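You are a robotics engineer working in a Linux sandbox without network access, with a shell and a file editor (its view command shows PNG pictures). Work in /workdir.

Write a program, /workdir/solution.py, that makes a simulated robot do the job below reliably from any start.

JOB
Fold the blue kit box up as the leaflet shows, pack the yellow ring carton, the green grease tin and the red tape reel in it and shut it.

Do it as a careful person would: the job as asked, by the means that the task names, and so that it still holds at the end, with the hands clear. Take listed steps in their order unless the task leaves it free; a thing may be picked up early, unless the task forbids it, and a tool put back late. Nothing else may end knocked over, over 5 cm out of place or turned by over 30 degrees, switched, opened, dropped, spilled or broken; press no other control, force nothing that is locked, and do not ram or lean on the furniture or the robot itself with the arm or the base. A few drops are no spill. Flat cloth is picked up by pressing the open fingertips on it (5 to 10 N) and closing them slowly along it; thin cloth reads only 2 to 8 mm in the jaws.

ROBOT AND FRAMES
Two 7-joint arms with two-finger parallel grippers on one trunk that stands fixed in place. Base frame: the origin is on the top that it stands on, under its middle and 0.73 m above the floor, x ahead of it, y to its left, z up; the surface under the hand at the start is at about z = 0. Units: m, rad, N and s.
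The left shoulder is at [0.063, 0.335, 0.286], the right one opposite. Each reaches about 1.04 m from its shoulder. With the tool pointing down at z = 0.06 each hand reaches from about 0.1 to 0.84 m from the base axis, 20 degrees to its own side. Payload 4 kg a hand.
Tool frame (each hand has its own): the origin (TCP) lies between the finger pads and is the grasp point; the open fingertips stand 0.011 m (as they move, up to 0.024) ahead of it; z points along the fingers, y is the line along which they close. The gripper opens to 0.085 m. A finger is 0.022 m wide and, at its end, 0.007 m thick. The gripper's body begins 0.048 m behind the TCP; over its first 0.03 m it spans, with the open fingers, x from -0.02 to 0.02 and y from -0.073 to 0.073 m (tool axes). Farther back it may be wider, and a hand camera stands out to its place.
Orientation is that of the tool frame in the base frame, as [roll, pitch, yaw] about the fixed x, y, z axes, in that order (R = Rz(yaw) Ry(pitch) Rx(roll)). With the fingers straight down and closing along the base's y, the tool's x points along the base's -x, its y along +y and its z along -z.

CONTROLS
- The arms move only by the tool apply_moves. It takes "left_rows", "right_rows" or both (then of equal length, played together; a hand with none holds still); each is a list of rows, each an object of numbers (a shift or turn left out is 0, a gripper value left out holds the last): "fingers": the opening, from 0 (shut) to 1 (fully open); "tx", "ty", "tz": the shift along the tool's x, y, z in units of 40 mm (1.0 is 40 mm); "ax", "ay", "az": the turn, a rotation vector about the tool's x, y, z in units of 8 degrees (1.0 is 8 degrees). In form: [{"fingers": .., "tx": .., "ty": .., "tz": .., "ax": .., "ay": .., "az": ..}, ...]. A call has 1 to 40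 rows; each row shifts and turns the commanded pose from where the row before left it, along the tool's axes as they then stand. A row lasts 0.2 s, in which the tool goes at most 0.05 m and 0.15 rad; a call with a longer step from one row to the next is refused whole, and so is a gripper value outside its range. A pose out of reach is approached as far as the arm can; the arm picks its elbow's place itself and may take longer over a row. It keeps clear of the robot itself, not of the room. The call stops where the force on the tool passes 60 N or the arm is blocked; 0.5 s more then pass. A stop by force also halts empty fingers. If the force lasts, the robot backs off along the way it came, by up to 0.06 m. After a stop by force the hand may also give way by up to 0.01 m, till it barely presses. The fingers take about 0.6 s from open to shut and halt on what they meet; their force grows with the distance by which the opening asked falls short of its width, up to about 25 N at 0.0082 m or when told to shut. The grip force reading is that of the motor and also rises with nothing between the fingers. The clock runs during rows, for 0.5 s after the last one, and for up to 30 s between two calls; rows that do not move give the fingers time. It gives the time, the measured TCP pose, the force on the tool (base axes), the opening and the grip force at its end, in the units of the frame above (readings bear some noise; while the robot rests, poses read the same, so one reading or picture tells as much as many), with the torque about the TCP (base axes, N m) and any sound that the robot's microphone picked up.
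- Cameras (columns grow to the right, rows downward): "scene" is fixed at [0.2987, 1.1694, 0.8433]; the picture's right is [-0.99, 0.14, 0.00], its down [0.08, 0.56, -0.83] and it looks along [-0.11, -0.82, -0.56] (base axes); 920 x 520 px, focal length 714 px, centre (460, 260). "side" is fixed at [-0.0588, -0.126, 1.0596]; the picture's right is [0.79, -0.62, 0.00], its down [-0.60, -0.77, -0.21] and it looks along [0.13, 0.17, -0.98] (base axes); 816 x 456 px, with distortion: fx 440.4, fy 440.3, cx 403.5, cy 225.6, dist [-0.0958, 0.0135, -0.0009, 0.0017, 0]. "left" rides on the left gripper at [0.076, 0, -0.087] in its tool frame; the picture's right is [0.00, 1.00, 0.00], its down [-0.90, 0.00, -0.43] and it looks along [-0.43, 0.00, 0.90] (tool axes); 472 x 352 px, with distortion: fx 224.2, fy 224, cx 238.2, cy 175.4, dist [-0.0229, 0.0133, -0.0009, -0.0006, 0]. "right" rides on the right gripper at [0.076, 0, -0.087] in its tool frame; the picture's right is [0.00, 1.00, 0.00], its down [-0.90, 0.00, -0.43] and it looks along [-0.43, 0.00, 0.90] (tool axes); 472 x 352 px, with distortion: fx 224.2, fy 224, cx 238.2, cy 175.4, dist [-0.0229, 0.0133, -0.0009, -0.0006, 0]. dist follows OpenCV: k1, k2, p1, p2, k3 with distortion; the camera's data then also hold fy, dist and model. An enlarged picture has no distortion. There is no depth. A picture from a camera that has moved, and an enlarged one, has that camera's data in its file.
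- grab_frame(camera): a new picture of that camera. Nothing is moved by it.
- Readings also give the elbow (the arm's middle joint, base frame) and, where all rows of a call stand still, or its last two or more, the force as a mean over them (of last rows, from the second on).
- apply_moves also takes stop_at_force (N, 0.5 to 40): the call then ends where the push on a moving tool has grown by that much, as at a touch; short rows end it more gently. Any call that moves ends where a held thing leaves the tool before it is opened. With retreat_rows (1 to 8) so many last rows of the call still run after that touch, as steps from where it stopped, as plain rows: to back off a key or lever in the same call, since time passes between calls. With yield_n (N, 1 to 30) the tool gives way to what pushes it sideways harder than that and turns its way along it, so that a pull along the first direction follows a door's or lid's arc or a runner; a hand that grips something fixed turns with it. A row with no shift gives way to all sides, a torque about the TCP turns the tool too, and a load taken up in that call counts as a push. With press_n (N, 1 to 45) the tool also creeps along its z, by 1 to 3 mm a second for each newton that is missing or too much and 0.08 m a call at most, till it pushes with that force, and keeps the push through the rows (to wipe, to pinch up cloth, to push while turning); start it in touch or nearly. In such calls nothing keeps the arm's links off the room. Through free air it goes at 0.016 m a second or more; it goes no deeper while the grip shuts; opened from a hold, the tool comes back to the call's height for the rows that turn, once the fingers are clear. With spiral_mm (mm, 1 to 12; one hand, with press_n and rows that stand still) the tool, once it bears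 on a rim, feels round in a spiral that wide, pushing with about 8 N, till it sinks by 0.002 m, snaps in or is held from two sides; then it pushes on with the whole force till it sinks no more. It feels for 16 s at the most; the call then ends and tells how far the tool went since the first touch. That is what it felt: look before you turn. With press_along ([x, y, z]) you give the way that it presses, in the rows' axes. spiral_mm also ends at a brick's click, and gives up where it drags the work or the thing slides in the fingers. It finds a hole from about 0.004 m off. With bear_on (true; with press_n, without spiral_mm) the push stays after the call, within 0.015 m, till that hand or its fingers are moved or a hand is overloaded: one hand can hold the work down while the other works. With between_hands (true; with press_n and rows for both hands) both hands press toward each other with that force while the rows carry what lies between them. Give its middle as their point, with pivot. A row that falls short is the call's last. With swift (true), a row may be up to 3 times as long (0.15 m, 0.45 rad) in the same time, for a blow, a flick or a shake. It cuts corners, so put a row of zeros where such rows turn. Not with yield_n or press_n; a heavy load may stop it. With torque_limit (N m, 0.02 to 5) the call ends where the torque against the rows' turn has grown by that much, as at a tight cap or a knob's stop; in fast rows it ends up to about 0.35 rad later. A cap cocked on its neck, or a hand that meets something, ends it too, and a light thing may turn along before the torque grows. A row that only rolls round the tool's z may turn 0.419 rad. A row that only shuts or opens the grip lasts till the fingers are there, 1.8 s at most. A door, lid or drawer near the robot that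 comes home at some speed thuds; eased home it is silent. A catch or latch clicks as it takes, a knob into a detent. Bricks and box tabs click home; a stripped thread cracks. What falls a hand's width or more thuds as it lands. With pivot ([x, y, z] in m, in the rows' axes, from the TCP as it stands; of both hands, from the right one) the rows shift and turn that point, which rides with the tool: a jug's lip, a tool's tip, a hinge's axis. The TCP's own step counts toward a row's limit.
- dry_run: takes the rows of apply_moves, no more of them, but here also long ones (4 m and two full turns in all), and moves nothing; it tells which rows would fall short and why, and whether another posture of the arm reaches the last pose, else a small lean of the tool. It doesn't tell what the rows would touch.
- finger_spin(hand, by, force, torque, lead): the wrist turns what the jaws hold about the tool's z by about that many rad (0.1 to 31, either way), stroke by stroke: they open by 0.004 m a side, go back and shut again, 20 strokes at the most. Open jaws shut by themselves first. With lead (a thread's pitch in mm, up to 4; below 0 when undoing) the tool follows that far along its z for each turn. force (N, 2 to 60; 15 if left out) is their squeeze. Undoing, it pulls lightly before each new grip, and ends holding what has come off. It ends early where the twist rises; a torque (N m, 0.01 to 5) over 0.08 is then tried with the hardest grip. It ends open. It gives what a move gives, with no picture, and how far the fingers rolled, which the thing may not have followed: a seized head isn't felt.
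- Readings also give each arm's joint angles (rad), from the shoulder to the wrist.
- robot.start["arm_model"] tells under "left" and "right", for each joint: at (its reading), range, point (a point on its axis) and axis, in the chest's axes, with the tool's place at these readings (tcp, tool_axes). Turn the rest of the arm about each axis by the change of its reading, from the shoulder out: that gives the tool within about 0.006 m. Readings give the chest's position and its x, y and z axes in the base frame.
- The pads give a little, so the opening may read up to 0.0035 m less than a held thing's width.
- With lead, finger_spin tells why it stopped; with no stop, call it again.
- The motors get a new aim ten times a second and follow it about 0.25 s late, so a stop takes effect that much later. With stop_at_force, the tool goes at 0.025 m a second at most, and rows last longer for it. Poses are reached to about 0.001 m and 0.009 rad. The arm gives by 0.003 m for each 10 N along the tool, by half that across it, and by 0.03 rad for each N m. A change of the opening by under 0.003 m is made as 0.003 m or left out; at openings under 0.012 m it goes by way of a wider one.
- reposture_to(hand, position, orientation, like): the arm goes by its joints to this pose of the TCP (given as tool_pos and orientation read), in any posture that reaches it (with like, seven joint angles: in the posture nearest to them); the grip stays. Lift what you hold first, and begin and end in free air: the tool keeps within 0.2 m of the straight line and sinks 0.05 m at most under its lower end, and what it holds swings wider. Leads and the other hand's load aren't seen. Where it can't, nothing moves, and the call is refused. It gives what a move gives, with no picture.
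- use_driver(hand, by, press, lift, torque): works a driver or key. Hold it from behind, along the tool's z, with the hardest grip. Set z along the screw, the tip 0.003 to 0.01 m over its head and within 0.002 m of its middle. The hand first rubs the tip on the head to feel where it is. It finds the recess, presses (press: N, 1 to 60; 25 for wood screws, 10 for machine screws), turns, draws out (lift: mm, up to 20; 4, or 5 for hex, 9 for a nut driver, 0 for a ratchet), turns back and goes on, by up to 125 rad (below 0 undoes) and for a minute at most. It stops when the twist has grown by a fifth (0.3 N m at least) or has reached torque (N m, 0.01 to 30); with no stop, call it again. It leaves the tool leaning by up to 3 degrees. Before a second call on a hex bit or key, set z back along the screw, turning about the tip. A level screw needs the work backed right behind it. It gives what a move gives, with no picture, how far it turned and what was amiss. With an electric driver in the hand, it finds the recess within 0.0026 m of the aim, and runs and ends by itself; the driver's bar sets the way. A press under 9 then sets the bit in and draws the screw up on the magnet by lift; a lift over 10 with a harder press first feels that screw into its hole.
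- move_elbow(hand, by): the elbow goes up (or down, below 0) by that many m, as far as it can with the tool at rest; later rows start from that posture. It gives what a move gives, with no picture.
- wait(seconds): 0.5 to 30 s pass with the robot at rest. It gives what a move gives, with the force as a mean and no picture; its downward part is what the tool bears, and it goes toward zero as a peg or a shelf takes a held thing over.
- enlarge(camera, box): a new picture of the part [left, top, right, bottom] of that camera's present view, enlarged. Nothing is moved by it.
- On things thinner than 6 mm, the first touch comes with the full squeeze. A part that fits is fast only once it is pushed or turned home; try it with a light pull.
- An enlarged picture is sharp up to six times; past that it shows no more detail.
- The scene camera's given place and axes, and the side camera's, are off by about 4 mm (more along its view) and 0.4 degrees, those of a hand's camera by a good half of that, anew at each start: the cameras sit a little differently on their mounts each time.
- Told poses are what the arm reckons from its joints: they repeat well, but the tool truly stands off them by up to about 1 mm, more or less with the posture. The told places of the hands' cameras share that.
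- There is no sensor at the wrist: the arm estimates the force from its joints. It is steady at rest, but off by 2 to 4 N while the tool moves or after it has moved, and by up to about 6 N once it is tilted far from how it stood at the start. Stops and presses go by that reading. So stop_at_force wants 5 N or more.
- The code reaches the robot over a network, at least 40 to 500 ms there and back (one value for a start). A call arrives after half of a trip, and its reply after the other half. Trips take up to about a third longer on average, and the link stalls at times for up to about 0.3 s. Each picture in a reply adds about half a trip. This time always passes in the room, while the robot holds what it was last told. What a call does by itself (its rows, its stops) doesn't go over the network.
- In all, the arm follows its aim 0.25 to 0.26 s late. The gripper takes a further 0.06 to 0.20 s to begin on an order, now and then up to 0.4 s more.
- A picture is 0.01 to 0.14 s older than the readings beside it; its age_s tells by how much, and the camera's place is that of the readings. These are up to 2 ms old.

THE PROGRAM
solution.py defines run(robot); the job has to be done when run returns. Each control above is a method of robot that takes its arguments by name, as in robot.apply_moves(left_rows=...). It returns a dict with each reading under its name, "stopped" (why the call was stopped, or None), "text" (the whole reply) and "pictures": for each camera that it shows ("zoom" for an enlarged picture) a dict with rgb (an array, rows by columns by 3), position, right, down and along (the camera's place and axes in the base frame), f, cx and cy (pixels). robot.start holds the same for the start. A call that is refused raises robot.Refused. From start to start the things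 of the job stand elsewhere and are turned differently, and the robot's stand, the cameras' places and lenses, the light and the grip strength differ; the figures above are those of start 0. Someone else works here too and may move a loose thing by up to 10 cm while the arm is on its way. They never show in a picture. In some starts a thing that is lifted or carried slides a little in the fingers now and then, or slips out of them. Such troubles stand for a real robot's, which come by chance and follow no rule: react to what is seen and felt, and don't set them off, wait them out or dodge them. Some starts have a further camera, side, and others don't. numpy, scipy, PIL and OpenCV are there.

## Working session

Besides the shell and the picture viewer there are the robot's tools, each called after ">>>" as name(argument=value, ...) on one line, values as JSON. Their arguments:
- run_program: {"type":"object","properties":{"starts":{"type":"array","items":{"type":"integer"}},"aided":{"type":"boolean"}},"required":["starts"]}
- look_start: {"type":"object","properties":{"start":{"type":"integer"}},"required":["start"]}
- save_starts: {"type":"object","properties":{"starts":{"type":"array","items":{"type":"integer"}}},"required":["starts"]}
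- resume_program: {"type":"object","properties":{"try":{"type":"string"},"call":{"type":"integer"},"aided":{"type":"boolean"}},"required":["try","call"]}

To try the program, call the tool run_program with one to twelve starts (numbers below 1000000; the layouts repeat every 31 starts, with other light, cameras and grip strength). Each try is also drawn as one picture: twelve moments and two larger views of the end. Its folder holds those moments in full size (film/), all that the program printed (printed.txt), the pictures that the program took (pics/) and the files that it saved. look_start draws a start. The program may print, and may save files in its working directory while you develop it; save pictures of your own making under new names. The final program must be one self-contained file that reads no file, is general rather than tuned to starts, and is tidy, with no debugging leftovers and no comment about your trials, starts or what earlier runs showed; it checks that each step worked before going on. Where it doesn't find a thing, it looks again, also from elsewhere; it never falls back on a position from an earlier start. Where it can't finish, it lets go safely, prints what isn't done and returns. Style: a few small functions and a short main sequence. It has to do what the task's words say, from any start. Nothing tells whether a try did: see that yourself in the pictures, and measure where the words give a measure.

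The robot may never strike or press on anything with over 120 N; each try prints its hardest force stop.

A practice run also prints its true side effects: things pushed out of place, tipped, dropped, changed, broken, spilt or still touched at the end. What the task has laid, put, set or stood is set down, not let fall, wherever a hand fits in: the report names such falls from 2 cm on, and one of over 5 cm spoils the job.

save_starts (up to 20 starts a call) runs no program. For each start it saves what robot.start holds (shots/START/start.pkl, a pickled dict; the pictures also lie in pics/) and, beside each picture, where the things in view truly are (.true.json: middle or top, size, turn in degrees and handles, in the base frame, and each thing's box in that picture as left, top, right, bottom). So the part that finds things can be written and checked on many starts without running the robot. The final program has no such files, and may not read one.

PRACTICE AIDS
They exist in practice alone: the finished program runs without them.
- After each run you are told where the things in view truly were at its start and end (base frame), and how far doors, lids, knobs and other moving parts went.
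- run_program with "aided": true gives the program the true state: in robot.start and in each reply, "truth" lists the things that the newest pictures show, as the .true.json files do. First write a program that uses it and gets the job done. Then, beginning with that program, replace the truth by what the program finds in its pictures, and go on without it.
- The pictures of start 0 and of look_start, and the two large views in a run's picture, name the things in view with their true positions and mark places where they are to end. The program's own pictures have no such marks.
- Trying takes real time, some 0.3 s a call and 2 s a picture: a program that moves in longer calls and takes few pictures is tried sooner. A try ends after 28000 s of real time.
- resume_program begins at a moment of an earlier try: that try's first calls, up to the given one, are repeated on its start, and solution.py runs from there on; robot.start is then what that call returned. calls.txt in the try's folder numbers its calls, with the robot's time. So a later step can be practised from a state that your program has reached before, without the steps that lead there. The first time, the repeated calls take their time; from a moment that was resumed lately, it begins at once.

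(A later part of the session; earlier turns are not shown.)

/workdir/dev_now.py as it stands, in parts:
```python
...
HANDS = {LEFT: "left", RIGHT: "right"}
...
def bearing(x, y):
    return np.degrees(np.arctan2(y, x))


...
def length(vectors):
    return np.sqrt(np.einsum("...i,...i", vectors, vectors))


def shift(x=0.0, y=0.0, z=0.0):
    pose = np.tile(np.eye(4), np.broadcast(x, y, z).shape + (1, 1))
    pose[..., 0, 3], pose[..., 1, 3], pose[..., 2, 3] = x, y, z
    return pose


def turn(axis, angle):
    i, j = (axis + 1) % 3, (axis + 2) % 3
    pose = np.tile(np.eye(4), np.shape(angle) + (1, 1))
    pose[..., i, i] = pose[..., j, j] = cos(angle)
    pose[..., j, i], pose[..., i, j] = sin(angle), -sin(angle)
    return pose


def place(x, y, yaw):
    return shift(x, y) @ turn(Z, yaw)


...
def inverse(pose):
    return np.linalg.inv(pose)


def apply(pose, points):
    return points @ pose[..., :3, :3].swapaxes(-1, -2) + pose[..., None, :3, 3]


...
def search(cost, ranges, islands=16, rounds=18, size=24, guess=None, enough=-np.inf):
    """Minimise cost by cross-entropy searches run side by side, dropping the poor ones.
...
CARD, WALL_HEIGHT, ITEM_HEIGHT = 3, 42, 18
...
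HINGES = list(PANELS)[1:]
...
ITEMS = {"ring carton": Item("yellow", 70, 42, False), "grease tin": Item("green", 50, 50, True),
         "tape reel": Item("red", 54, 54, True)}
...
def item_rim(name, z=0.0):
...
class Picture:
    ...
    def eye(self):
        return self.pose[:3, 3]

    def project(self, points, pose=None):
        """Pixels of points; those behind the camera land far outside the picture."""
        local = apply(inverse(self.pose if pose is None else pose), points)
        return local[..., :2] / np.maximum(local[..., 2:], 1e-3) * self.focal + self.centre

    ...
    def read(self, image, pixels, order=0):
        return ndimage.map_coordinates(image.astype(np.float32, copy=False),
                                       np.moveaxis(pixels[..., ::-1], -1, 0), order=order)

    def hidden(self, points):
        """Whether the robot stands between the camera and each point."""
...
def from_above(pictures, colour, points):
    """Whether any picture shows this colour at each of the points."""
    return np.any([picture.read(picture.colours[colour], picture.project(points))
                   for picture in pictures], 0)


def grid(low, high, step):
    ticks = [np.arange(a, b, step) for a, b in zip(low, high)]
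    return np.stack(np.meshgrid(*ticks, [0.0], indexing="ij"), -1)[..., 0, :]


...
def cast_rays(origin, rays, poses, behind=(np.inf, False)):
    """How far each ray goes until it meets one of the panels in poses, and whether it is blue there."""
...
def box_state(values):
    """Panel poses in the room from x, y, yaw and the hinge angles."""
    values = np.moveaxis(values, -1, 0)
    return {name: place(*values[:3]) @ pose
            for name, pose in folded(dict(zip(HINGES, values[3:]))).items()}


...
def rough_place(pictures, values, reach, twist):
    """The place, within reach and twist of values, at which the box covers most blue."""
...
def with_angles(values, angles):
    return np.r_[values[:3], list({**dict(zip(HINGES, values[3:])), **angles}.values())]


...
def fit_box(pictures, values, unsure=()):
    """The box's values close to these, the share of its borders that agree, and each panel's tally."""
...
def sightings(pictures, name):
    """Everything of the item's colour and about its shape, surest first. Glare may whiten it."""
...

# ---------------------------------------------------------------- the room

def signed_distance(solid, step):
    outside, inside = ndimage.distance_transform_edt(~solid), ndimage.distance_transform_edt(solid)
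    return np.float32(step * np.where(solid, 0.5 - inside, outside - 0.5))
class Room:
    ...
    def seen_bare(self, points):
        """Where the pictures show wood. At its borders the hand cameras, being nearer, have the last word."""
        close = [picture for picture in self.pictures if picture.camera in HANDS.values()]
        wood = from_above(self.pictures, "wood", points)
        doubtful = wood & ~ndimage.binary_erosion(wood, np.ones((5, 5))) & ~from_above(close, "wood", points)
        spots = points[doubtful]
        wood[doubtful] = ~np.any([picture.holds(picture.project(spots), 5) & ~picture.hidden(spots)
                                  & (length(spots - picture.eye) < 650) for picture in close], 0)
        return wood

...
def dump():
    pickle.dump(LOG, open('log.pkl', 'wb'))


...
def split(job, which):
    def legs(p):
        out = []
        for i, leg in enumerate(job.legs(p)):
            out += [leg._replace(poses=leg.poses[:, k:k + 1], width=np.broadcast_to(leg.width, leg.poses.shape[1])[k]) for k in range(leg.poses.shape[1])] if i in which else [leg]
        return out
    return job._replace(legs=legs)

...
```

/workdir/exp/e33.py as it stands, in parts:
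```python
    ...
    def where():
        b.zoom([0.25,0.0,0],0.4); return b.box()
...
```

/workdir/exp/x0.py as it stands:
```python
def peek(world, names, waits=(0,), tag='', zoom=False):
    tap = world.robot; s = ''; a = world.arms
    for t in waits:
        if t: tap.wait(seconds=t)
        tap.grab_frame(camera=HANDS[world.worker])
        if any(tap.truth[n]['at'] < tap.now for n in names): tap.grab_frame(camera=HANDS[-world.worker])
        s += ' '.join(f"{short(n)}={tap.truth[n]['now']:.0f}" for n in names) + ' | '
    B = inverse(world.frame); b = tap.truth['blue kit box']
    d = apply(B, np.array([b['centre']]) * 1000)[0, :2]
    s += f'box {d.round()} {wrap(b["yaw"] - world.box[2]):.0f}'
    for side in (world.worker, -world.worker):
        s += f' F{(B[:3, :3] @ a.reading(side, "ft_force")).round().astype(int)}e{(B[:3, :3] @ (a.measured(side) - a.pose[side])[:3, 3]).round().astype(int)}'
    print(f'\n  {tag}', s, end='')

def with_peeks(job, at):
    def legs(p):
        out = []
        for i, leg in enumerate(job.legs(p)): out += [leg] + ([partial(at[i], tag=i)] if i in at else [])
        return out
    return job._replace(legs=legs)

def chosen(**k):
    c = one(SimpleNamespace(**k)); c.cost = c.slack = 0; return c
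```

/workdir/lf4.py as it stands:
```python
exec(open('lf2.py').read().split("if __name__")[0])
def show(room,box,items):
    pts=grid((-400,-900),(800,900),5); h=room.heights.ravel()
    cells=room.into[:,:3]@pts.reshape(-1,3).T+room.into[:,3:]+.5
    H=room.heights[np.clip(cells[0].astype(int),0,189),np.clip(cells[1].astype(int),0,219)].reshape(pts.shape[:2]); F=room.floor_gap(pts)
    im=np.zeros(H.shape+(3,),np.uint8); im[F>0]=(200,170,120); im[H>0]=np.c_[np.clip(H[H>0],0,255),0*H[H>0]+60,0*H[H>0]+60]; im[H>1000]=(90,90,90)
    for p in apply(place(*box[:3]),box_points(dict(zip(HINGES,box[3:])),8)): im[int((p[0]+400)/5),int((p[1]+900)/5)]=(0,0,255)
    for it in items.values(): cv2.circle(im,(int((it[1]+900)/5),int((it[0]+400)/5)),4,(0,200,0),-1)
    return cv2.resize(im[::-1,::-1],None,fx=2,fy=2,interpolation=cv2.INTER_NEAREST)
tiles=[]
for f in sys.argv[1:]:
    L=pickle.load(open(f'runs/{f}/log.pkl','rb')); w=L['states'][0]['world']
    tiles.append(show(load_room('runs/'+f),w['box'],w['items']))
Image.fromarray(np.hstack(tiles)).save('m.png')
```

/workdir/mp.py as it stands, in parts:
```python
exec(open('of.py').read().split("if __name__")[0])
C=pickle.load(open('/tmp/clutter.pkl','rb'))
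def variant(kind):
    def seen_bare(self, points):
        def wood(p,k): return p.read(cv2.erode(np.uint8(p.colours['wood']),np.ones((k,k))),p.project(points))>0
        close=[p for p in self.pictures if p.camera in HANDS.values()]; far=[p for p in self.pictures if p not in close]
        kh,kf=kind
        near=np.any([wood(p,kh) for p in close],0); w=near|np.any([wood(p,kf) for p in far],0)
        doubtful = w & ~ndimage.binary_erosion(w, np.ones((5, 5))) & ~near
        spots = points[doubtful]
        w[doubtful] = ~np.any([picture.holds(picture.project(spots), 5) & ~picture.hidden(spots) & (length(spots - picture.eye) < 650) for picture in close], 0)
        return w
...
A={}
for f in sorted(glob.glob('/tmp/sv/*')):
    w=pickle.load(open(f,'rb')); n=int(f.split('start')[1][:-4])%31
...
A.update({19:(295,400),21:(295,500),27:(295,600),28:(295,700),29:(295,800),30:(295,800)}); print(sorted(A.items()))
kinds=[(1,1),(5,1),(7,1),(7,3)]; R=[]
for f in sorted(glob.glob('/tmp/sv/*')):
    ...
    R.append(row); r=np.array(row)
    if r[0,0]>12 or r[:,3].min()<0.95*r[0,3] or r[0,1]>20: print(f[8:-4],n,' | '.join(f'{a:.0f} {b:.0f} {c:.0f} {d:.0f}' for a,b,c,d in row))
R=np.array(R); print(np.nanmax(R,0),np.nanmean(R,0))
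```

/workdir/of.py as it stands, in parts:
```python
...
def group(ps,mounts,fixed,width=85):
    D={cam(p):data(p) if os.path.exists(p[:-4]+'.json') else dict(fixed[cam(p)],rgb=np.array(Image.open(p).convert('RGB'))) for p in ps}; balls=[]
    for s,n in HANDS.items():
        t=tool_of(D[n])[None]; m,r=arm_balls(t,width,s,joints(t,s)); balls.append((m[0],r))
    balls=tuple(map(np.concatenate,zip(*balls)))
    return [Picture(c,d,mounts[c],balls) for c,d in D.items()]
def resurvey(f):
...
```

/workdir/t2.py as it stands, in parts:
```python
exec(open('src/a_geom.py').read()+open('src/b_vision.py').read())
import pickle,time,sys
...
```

```bash
cd /workdir && python - <<'E'
import pickle,glob,os
exec(open('of.py').read().split("if __name__")[0])
for f in glob.glob('/tmp/sv/*'):
    if os.path.getsize(f)<1e6: os.remove(f)
s=open('mp.py').read()
s=s.replace("def wood(p,k): return p.read(cv2.erode(np.uint8(p.colours['wood']),np.ones((k,k))),p.project(points))>0","def wood(p,k): return (p.read(cv2.erode(np.uint8(p.colours['wood']),np.ones((k,k))),p.project(points))>0)&((length(points-p.eye)**2<kind[2]*p.eye[Z])|(p not in close))")
s=s.replace("kh,kf=kind","kh,kf,_=kind").replace("kinds=[(1,1),(5,1),(7,1),(7,3)]","kinds=[(1,1,1e9),(7,1,1e9),(1,1,1500),(5,1,2000),(5,3,1500),(7,5,2000)]")
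s=s.replace("if r[0,0]>12 or r[:,3].min()<0.95*r[0,3] or r[0,1]>20:","if r[0,0]>20 or r[:,3].min()<0.9*r[0,3] or r[0,1]>20:")
open('mp.py','w').write(s)
E
time python mp.py
```

```text
[(2, (245, 350)), (10, (-45, -450)), (11, (295, 800)), (13, (295, 400)), (14, (295, 400)), (15, (295, 700)), (16, (-74, 209)), (17, (295, 800)), (18, (-74, 209)), (19, (295, 400)), (20, (-74, 209)), (21, (295, 500)), (23, (-74, 209)), (24, (245, 450)), (25, (295, 650)), (26, (-45, -750)), (27, (295, 600)), (28, (295, 700)), (29, (295, 800)), (30, (295, 800))]
123_start168 13 5 25 5 7478 | 5 5 -5 7277 | 5 25 5 6778 | 5 25 -5 6757 | 5 25 -5 6713 | 5 5 -5 6675
123_start169 14 58 9 5 8032 | 17 5 -5 7706 | 17 9 5 7651 | 17 5 0 7580 | 9 5 0 7523 | 9 5 -5 7448
123_start172 17 25 15 5 6894 | 17 15 0 6804 | 25 15 5 6864 | 17 15 5 6818 | 15 15 5 6800 | 15 15 0 6764
123_start173 18 27 9 5 5600 | 5 5 -5 5528 | 5 9 5 5585 | 5 5 -5 5547 | 5 5 -5 5528 | 5 5 -5 5470
123_start174 19 40 9 5 7700 | 25 5 5 7461 | 25 9 5 7495 | 25 5 5 7411 | 17 5 -5 7368 | 15 5 -5 7240
123_start178 23 35 5 5 5699 | 17 5 -5 5477 | 35 5 5 5523 | 25 5 -5 5455 | 25 5 -5 5455 | 17 5 -5 5423
125_start179 24 117 9 -5 8566 | 9 5 -5 8230 | 9 9 -5 8199 | 9 5 -5 8141 | 9 5 -5 8078 | 9 5 -5 7993
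125_start180 25 9 17 5 8104 | 9 -5 -5 7758 | 9 9 5 7506 | 9 5 -5 7378 | 5 5 -5 7286 | 5 -5 -5 7202
125_start182 27 97 15 5 8282 | 17 15 -5 7900 | 25 15 5 7778 | 17 15 -5 7841 | 17 15 -5 7559 | 15 15 -5 7676
125_start183 28 25 17 5 7429 | 15 17 -5 7308 | 25 17 5 7402 | 17 17 -5 7349 | 17 17 -5 7310 | 15 17 -5 7277
125_start185 30 15 23 5 6982 | 5 23 -5 6818 | 15 23 5 6962 | 5 23 5 6867 | 5 23 5 6838 | -5 23 -5 6798
125_start188 2 56 9 5 7459 | 25 5 -5 6909 | -9 9 5 6436 | -9 5 -5 6395 | -9 5 -5 6340 | -9 5 -5 6298
125_start197 11 25 5 5 7091 | 15 5 -5 6968 | 25 5 5 7027 | 15 5 -5 6961 | 15 5 -5 6907 | 15 5 -5 6842
126_start219 2 27 5 5 7620 | 5 5 -5 7207 | 15 5 5 7518 | 5 5 -5 7364 | 5 5 -5 7295 | 5 5 -5 7071
126_start223 6 nan 25 5 7778 | nan 5 -5 7580 | nan 9 5 7604 | nan 5 0 7549 | nan 5 0 7507 | nan 5 -5 7439
126_start227 10 25 nan nan 5046 | 5 nan nan 4897 | 5 nan nan 4948 | 5 nan nan 4891 | 5 nan nan 4838 | 5 nan nan 4770
127_start230 13 36 5 5 8279 | 9 5 -5 7992 | 9 5 5 8074 | 9 5 -5 8050 | 9 5 -5 7949 | 5 5 -5 7823
127_start232 15 31 9 5 7818 | 17 9 -5 7745 | 17 9 5 7797 | 17 9 5 7750 | 15 9 5 7717 | 9 9 -5 7669
127_start236 19 35 9 5 7532 | 15 5 -5 7416 | 15 9 5 7410 | 15 5 -5 7382 | 5 5 -5 7346 | 5 5 -5 7272
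130_start238 21 62 9 5 7513 | 25 5 -5 7248 | 15 9 5 7094 | 5 5 -5 7251 | 5 5 -5 6991 | 5 5 -5 7162
130_start239 22 nan 35 5 5236 | nan 5 -5 5137 | nan 35 5 5187 | nan 15 -5 5148 | nan 15 -5 5088 | nan 5 -5 5065
130_start241 24 138 9 5 8286 | 15 5 -5 7751 | 5 9 5 7049 | 5 5 -5 7212 | 5 5 -5 6957 | 5 5 -5 7034
130_start242 25 45 9 5 7939 | 9 -5 -5 7791 | 15 9 5 7886 | 9 5 -5 7791 | 5 5 -5 7752 | 5 -5 -5 7684
130_start244 27 40 15 5 7934 | 15 15 0 7743 | 17 15 5 7692 | 15 15 5 7642 | 15 15 5 7583 | 15 15 0 7598
130_start245 28 45 17 5 7830 | 25 17 0 7783 | 25 17 5 7721 | 17 17 5 7731 | 15 17 5 7640 | 5 17 0 7632
130_start247 30 31 23 5 6636 | 17 23 -5 6394 | 15 23 5 6262 | 5 23 5 6303 | 5 23 5 6119 | 5 23 -5 6078
134_start267 19 151 17 5 8166 | 17 5 -5 8020 | 17 9 5 8078 | 17 5 -5 8007 | 17 5 -5 7939 | 15 5 -5 7830
134_start271 23 35 5 5 5820 | 35 5 -5 5759 | 35 5 5 5808 | 35 5 -5 5773 | 15 5 -5 5697 | 15 5 -5 5617
134_start272 24 208 9 5 8737 | 9 5 -5 8308 | 9 9 5 8460 | 9 5 -5 8392 | 5 5 -5 8368 | 5 5 -5 8231
134_start273 25 52 17 5 7977 | 15 5 -5 7816 | 15 17 5 7883 | 15 9 -5 7856 | 15 9 -5 7797 | 15 5 -5 7781
134_start275 27 40 15 5 8166 | 15 15 5 8029 | 25 15 5 8115 | 15 15 5 8058 | 15 15 5 8026 | 15 15 5 7975
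134_start276 28 17 25 5 7690 | 15 25 -5 7632 | 15 25 5 7689 | 15 25 -5 7655 | 15 25 -5 7631 | 5 25 -5 7587
134_start278 30 15 23 5 7035 | 15 23 -5 6875 | 15 23 5 6958 | 9 23 -5 6915 | 9 23 -5 6750 | 5 23 -5 6714
[[ 207.6   35.     5.  8737. ]
 [  35.    25.     5.  8308. ]
 [  35.    35.     5.  8460. ]
 [  35.    25.     5.  8392. ]
 [  25.    25.     5.  8368. ]
 [  17.4   25.     5.  8231. ]] [[  31.8   12.     4.8 6737.2]
 [   9.7    7.4   -4.4 6574.2]
 [  11.4   11.5    4.8 6584.8]
 [   8.4    8.7   -2.9 6546.9]
 [   6.5    8.6   -3.  6479.4]
 [   4.4    7.4   -4.5 6426.8]]
real	0m49.790s
user	1m30.134s
sys	0m0.908s
```

```bash
cd /workdir && sed -i 's/^kinds=\[[^]]*\]/kinds=[(5,5,1e9),(7,3,1e9),(7,5,1e9),(5,3,2500),(7,3,2500)]/; s/if r\[0,0\]>20 or r\[:,3\].min()<0.9\*r\[0,3\] or r\[0,1\]>20:/if r[:,0].max()>16:/' mp.py && python mp.py | tail -n +2
```

```text
123_start174 19 15 5 -5 7411 | 17 5 -5 7422 | 15 5 -5 7330 | 17 5 -5 7368 | 17 5 -5 7333
123_start178 23 25 5 -5 5532 | 17 5 -5 5477 | 17 5 -5 5475 | 25 5 -5 5456 | 17 5 -5 5426
125_start179 24 17 5 -5 8214 | 9 5 -5 8169 | 9 5 -5 8132 | 9 5 -5 8082 | 9 5 -5 8029
125_start182 27 17 15 -5 7954 | 17 15 -5 7843 | 15 15 -5 7820 | 17 15 -5 7847 | 17 15 -5 7765
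125_start183 28 17 17 -5 7318 | 15 17 -5 7285 | 15 17 -5 7277 | 17 17 -5 7326 | 15 17 -5 7285
125_start188 2 35 5 -5 6990 | 25 5 -5 6861 | 25 5 -5 6848 | -9 5 -5 6344 | -9 5 -5 6312
130_start238 21 25 5 -5 7338 | 25 5 -5 7237 | 25 5 -5 7227 | 5 5 -5 7291 | 5 5 -5 7210
130_start241 24 27 5 -5 7816 | 15 5 -5 7704 | 15 5 -5 7630 | 5 5 -5 7289 | 5 5 -5 7268
130_start242 25 17 5 -5 7738 | 5 -5 -5 7747 | 5 -5 -5 7701 | 5 5 -5 7764 | 5 -5 -5 7744
130_start244 27 25 15 5 7796 | 15 15 0 7743 | 15 15 0 7733 | 15 15 5 7667 | 15 15 0 7624
130_start245 28 25 17 5 7747 | 15 17 0 7760 | 15 17 0 7734 | 25 17 5 7763 | 15 17 0 7750
130_start247 30 23 23 5 6373 | 17 23 -5 6304 | 17 23 -5 6249 | 5 23 5 6218 | 5 23 -5 6188
134_start267 19 15 5 -5 7907 | 17 5 -5 7962 | 15 5 -5 7879 | 17 5 -5 7939 | 17 5 -5 7922
[[  35.    25.     5.  8408. ]
 [  25.    25.     5.  8283. ]
 [  25.    25.     5.  8264. ]
 [  25.    25.     5.  8368. ]
 [  17.4   25.     5.  8262. ]] [[   8.9    8.6   -3.  6553.1]
 [   7.6    7.4   -4.5 6530.6]
 [   6.2    7.4   -4.5 6495.5]
 [   6.8    8.7   -3.  6516.4]
 [   6.1    7.4   -4.5 6477.3]]
```

```bash
cd /workdir && python - <<'E'
import sys; sys.path.insert(0,'/workdir'); from ed import sub
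sub('b_vision.py','''        """Where the pictures show wood. At its borders the hand cameras, being nearer, have the last word."""
        close = [picture for picture in self.pictures if picture.camera in HANDS.values()]
        wood = from_above(self.pictures, "wood", points)
        doubtful = wood & ~ndimage.binary_erosion(wood, np.ones((5, 5))) & ~from_above(close, "wood", points)
''','''        """Where the pictures show wood, leaving out its blurred borders and grazing views.

        At the borders the hand cameras, being nearer, have the last word."""
        def wood_in(picture, blur):
            inner = cv2.erode(np.uint8(picture.colours["wood"]), np.ones((blur, blur)))
            return picture.read(inner, picture.project(points)) > 0

        close = [picture for picture in self.pictures if picture.camera in HANDS.values()]
        sure = np.any([wood_in(picture, 7) & (length(points - picture.eye) ** 2 < 2500 * picture.eye[Z])
                       for picture in close], 0)
        wood = sure | np.any([wood_in(picture, 3) for picture in self.pictures if picture not in close], 0)
        doubtful = wood & ~ndimage.binary_erosion(wood, np.ones((5, 5))) & ~sure
''')
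sub('b_vision.py','''

# ---------------------------------------------------------------- the room
''','''

def item_votes(picture, name, spot, panels):
    """Rays that pass close to a spot, with their votes for or against the item and their depths in the box."""
    points = spot + grid((-75, -75), (75, 75), 3).reshape(-1, 3) @ picture.pose[:3, :3].T
    pixels = picture.project(points[~picture.hidden(points)])
    votes = picture.read(np.where(picture.colours[ITEMS[name].colour], 1,
                                  -1 * (picture.colours["surely wood"] | picture.colours["blue"])), pixels)
    rays = picture.rays(pixels[votes != 0])
    return picture.eye, rays, votes[votes != 0] / length(spot - picture.eye), cast_rays(picture.eye, rays, panels)[0]


def likeness(name, poses, views):
    """How well, up to 1, the item at each of these poses accounts for its colour in views from item_votes."""
    item, into = ITEMS[name], np.float32(inverse(poses @ shift(z=ITEM_HEIGHT / 2)))
    halves, score = np.float32([[item.length], [item.width], [ITEM_HEIGHT]]) / 2, 0
    for eye, rays, votes, depths in views:
        start, ways = into[:, :3] @ np.float32([*eye, 1])[:, None], into[:, :3, :3] @ np.float32(rays.T) + 1e-9
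        middle, span = -start / ways, halves / abs(ways)
        if item.round:
            rate = (ways[:, :2] ** 2).sum(1, keepdims=True)
            middle[:, :2] = -(start * ways)[:, :2].sum(1, keepdims=True) / rate
            miss = ((start + middle * ways)[:, :2] ** 2).sum(1, keepdims=True)
            span[:, :2] = np.sqrt(np.maximum(halves[X] ** 2 - miss, 0) / rate)
        score += ((middle - span).max(1) < np.minimum((middle + span).min(1), depths + 5)) @ votes
    return score / (0.3 + sum(votes[votes > 0].sum() for _, _, votes, _ in views))


def fit_solid(name, spot, views):
    """The item's pose near a spot, however it lies, and the likeness that it has there."""
    def poses(p):
        pose = place(p.x, p.y, p.heading) @ turn(Y, p.tilt) @ turn(Z, p.spin) @ shift(z=-ITEM_HEIGHT / 2)
        return shift(z=p.lift - apply(pose, item_rim(name))[..., Z].min(-1)) @ pose

    best, cost = search(lambda p: np.ravel(0.002 * p.lift + 0.0005 * p.tilt) - likeness(name, poses(p)[:, 0], views),
                        {"x": spot[X] + np.array([-40, 40]), "y": spot[Y] + np.array([-40, 40]), "lift": (0, 40),
                         "heading": (-200, 200), "tilt": (0, 90), "spin": [0] if ITEMS[name].round else (-100, 100)},
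                        islands=24, rounds=28, guess={"x": spot[X], "y": spot[Y], "lift": 0, "tilt": 0})
    return poses(best), -cost


# ---------------------------------------------------------------- the room
''')
E
./mk2 exp/r1.py exp/x0.py exp/x6.py && cp solution.py dev_now.py; cp final_v2.py solution.py
cat > fs1.py <<'E'
exec(open('of.py').read().split("if __name__")[0])
f='134_start278'
if not os.path.exists('/tmp/w278.pkl'):
    w=resurvey(f); pickle.dump(w,open('/tmp/w278.pkl','wb'))
w=pickle.load(open('/tmp/w278.pkl','rb'))
P=lambda *n:[p for k in n for p in group([f'runs/{f}/pics/{k}_left.png',f'runs/{f}/pics/{k+1}_right.png'],w.mounts,w.fixed)]
def tell(pose):
    c=apply(pose,np.array([[0,0,9.]]))[0]; return f'centre {c.round()} tilt {np.degrees(np.arccos(pose[2,2])):.0f} toward {bearing(pose[0,2],pose[1,2]):.0f}'
for ks in [(391,400),(400,408),(429,439),(439,448),(498,506),(506,513),(533,)]:
    pics=P(*ks); box=with_angles(np.r_[300,200,160,np.full(len(HINGES),90.)],{'back wall':28,'lid':0,'lid flap':55})
    fit=fit_box(pics,rough_place(pics,box,200,60))
    for name in ITEMS:
        ss=sightings(pics,name)
        if not ss or name!='tape reel' and ks[0] not in (391,439,533): continue
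        spot=np.r_[ss[0][:2],20]; t=time.time(); views=[item_votes(p,name,spot,box_state(fit.values)) for p in pics]; pose,share=fit_solid(name,spot,views)
        print(ks,name,np.round(ss[0]),tell(pose),f'share {share:.2f} flat {likeness(name,place(*ss[0][:3])[None],views)[0]:.2f} box {fit.share:.2f} {time.time()-t:.1f}s',[int((v[2]>0).sum()) for v in views])
E
python fs1.py
```

```text
(391, 400) ring carton [264. 132.   7.   2.] centre [264. 133.  16.] tilt 4 toward -162 share 0.91 flat 0.84 box 0.87 0.7s [352, 275, 358, 379]
(391, 400) grease tin [282. 197.  -1.   2.] centre [282. 197.  18.] tilt 21 toward -28 share 0.85 flat 0.77 box 0.87 0.9s [226, 191, 234, 257]
(391, 400) tape reel [179. 314.   7.  12.] centre [187. 274.  25.] tilt 44 toward 95 share 0.26 flat -0.89 box 0.87 0.7s [60, 31, 55, 67]
(400, 408) tape reel [194. 251.  -7.   4.] centre [189. 262.  27.] tilt 89 toward -83 share 0.73 flat -0.07 box 0.79 1.2s [59, 75, 214, 33]
(429, 439) tape reel [181. 268. -13.  13.] centre [185. 264.  19.] tilt 22 toward 102 share 0.53 flat 0.44 box 0.84 0.6s [153, 91, 63, 57]
(439, 448) ring carton [265. 133.   7.   2.] centre [265. 133.  14.] tilt 7 toward -110 share 0.91 flat 0.84 box 0.87 0.6s [382, 388, 167, 302]
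(439, 448) grease tin [283. 197.   1.   2.] centre [282. 197.  15.] tilt 14 toward -19 share 0.84 flat 0.77 box 0.87 1.0s [232, 238, 101, 203]
(439, 448) tape reel [183. 308.   6.   7.] centre [193. 268.  29.] tilt 73 toward 99 share 0.56 flat -1.54 box 0.87 0.9s [60, 61, 181, 40]
(498, 506) tape reel [185. 285.   5.   7.] centre [191. 260.  29.] tilt 70 toward -70 share 0.75 flat -0.07 box 0.80 0.5s [0, 0, 93, 253]
(506, 513) tape reel [183. 270.  -2.   5.] centre [189. 261.  27.] tilt 90 toward -86 share 0.82 flat 0.32 box 0.86 0.9s [103, 235, 153, 181]
(533,) ring carton [257. -39.   9.   3.] centre [259. -36.  14.] tilt 5 toward 48 share 0.89 flat 0.81 box 0.91 0.2s [311, 331]
(533,) grease tin [276.  28.  -1.   1.] centre [276.  27.  14.] tilt 8 toward -78 share 0.79 flat 0.69 box 0.91 0.3s [214, 161]
(533,) tape reel [215.  28. -21.   6.] centre [226.  20.  30.] tilt 89 toward -50 share 0.73 flat 0.40 box 0.91 0.2s [54, 164]
```

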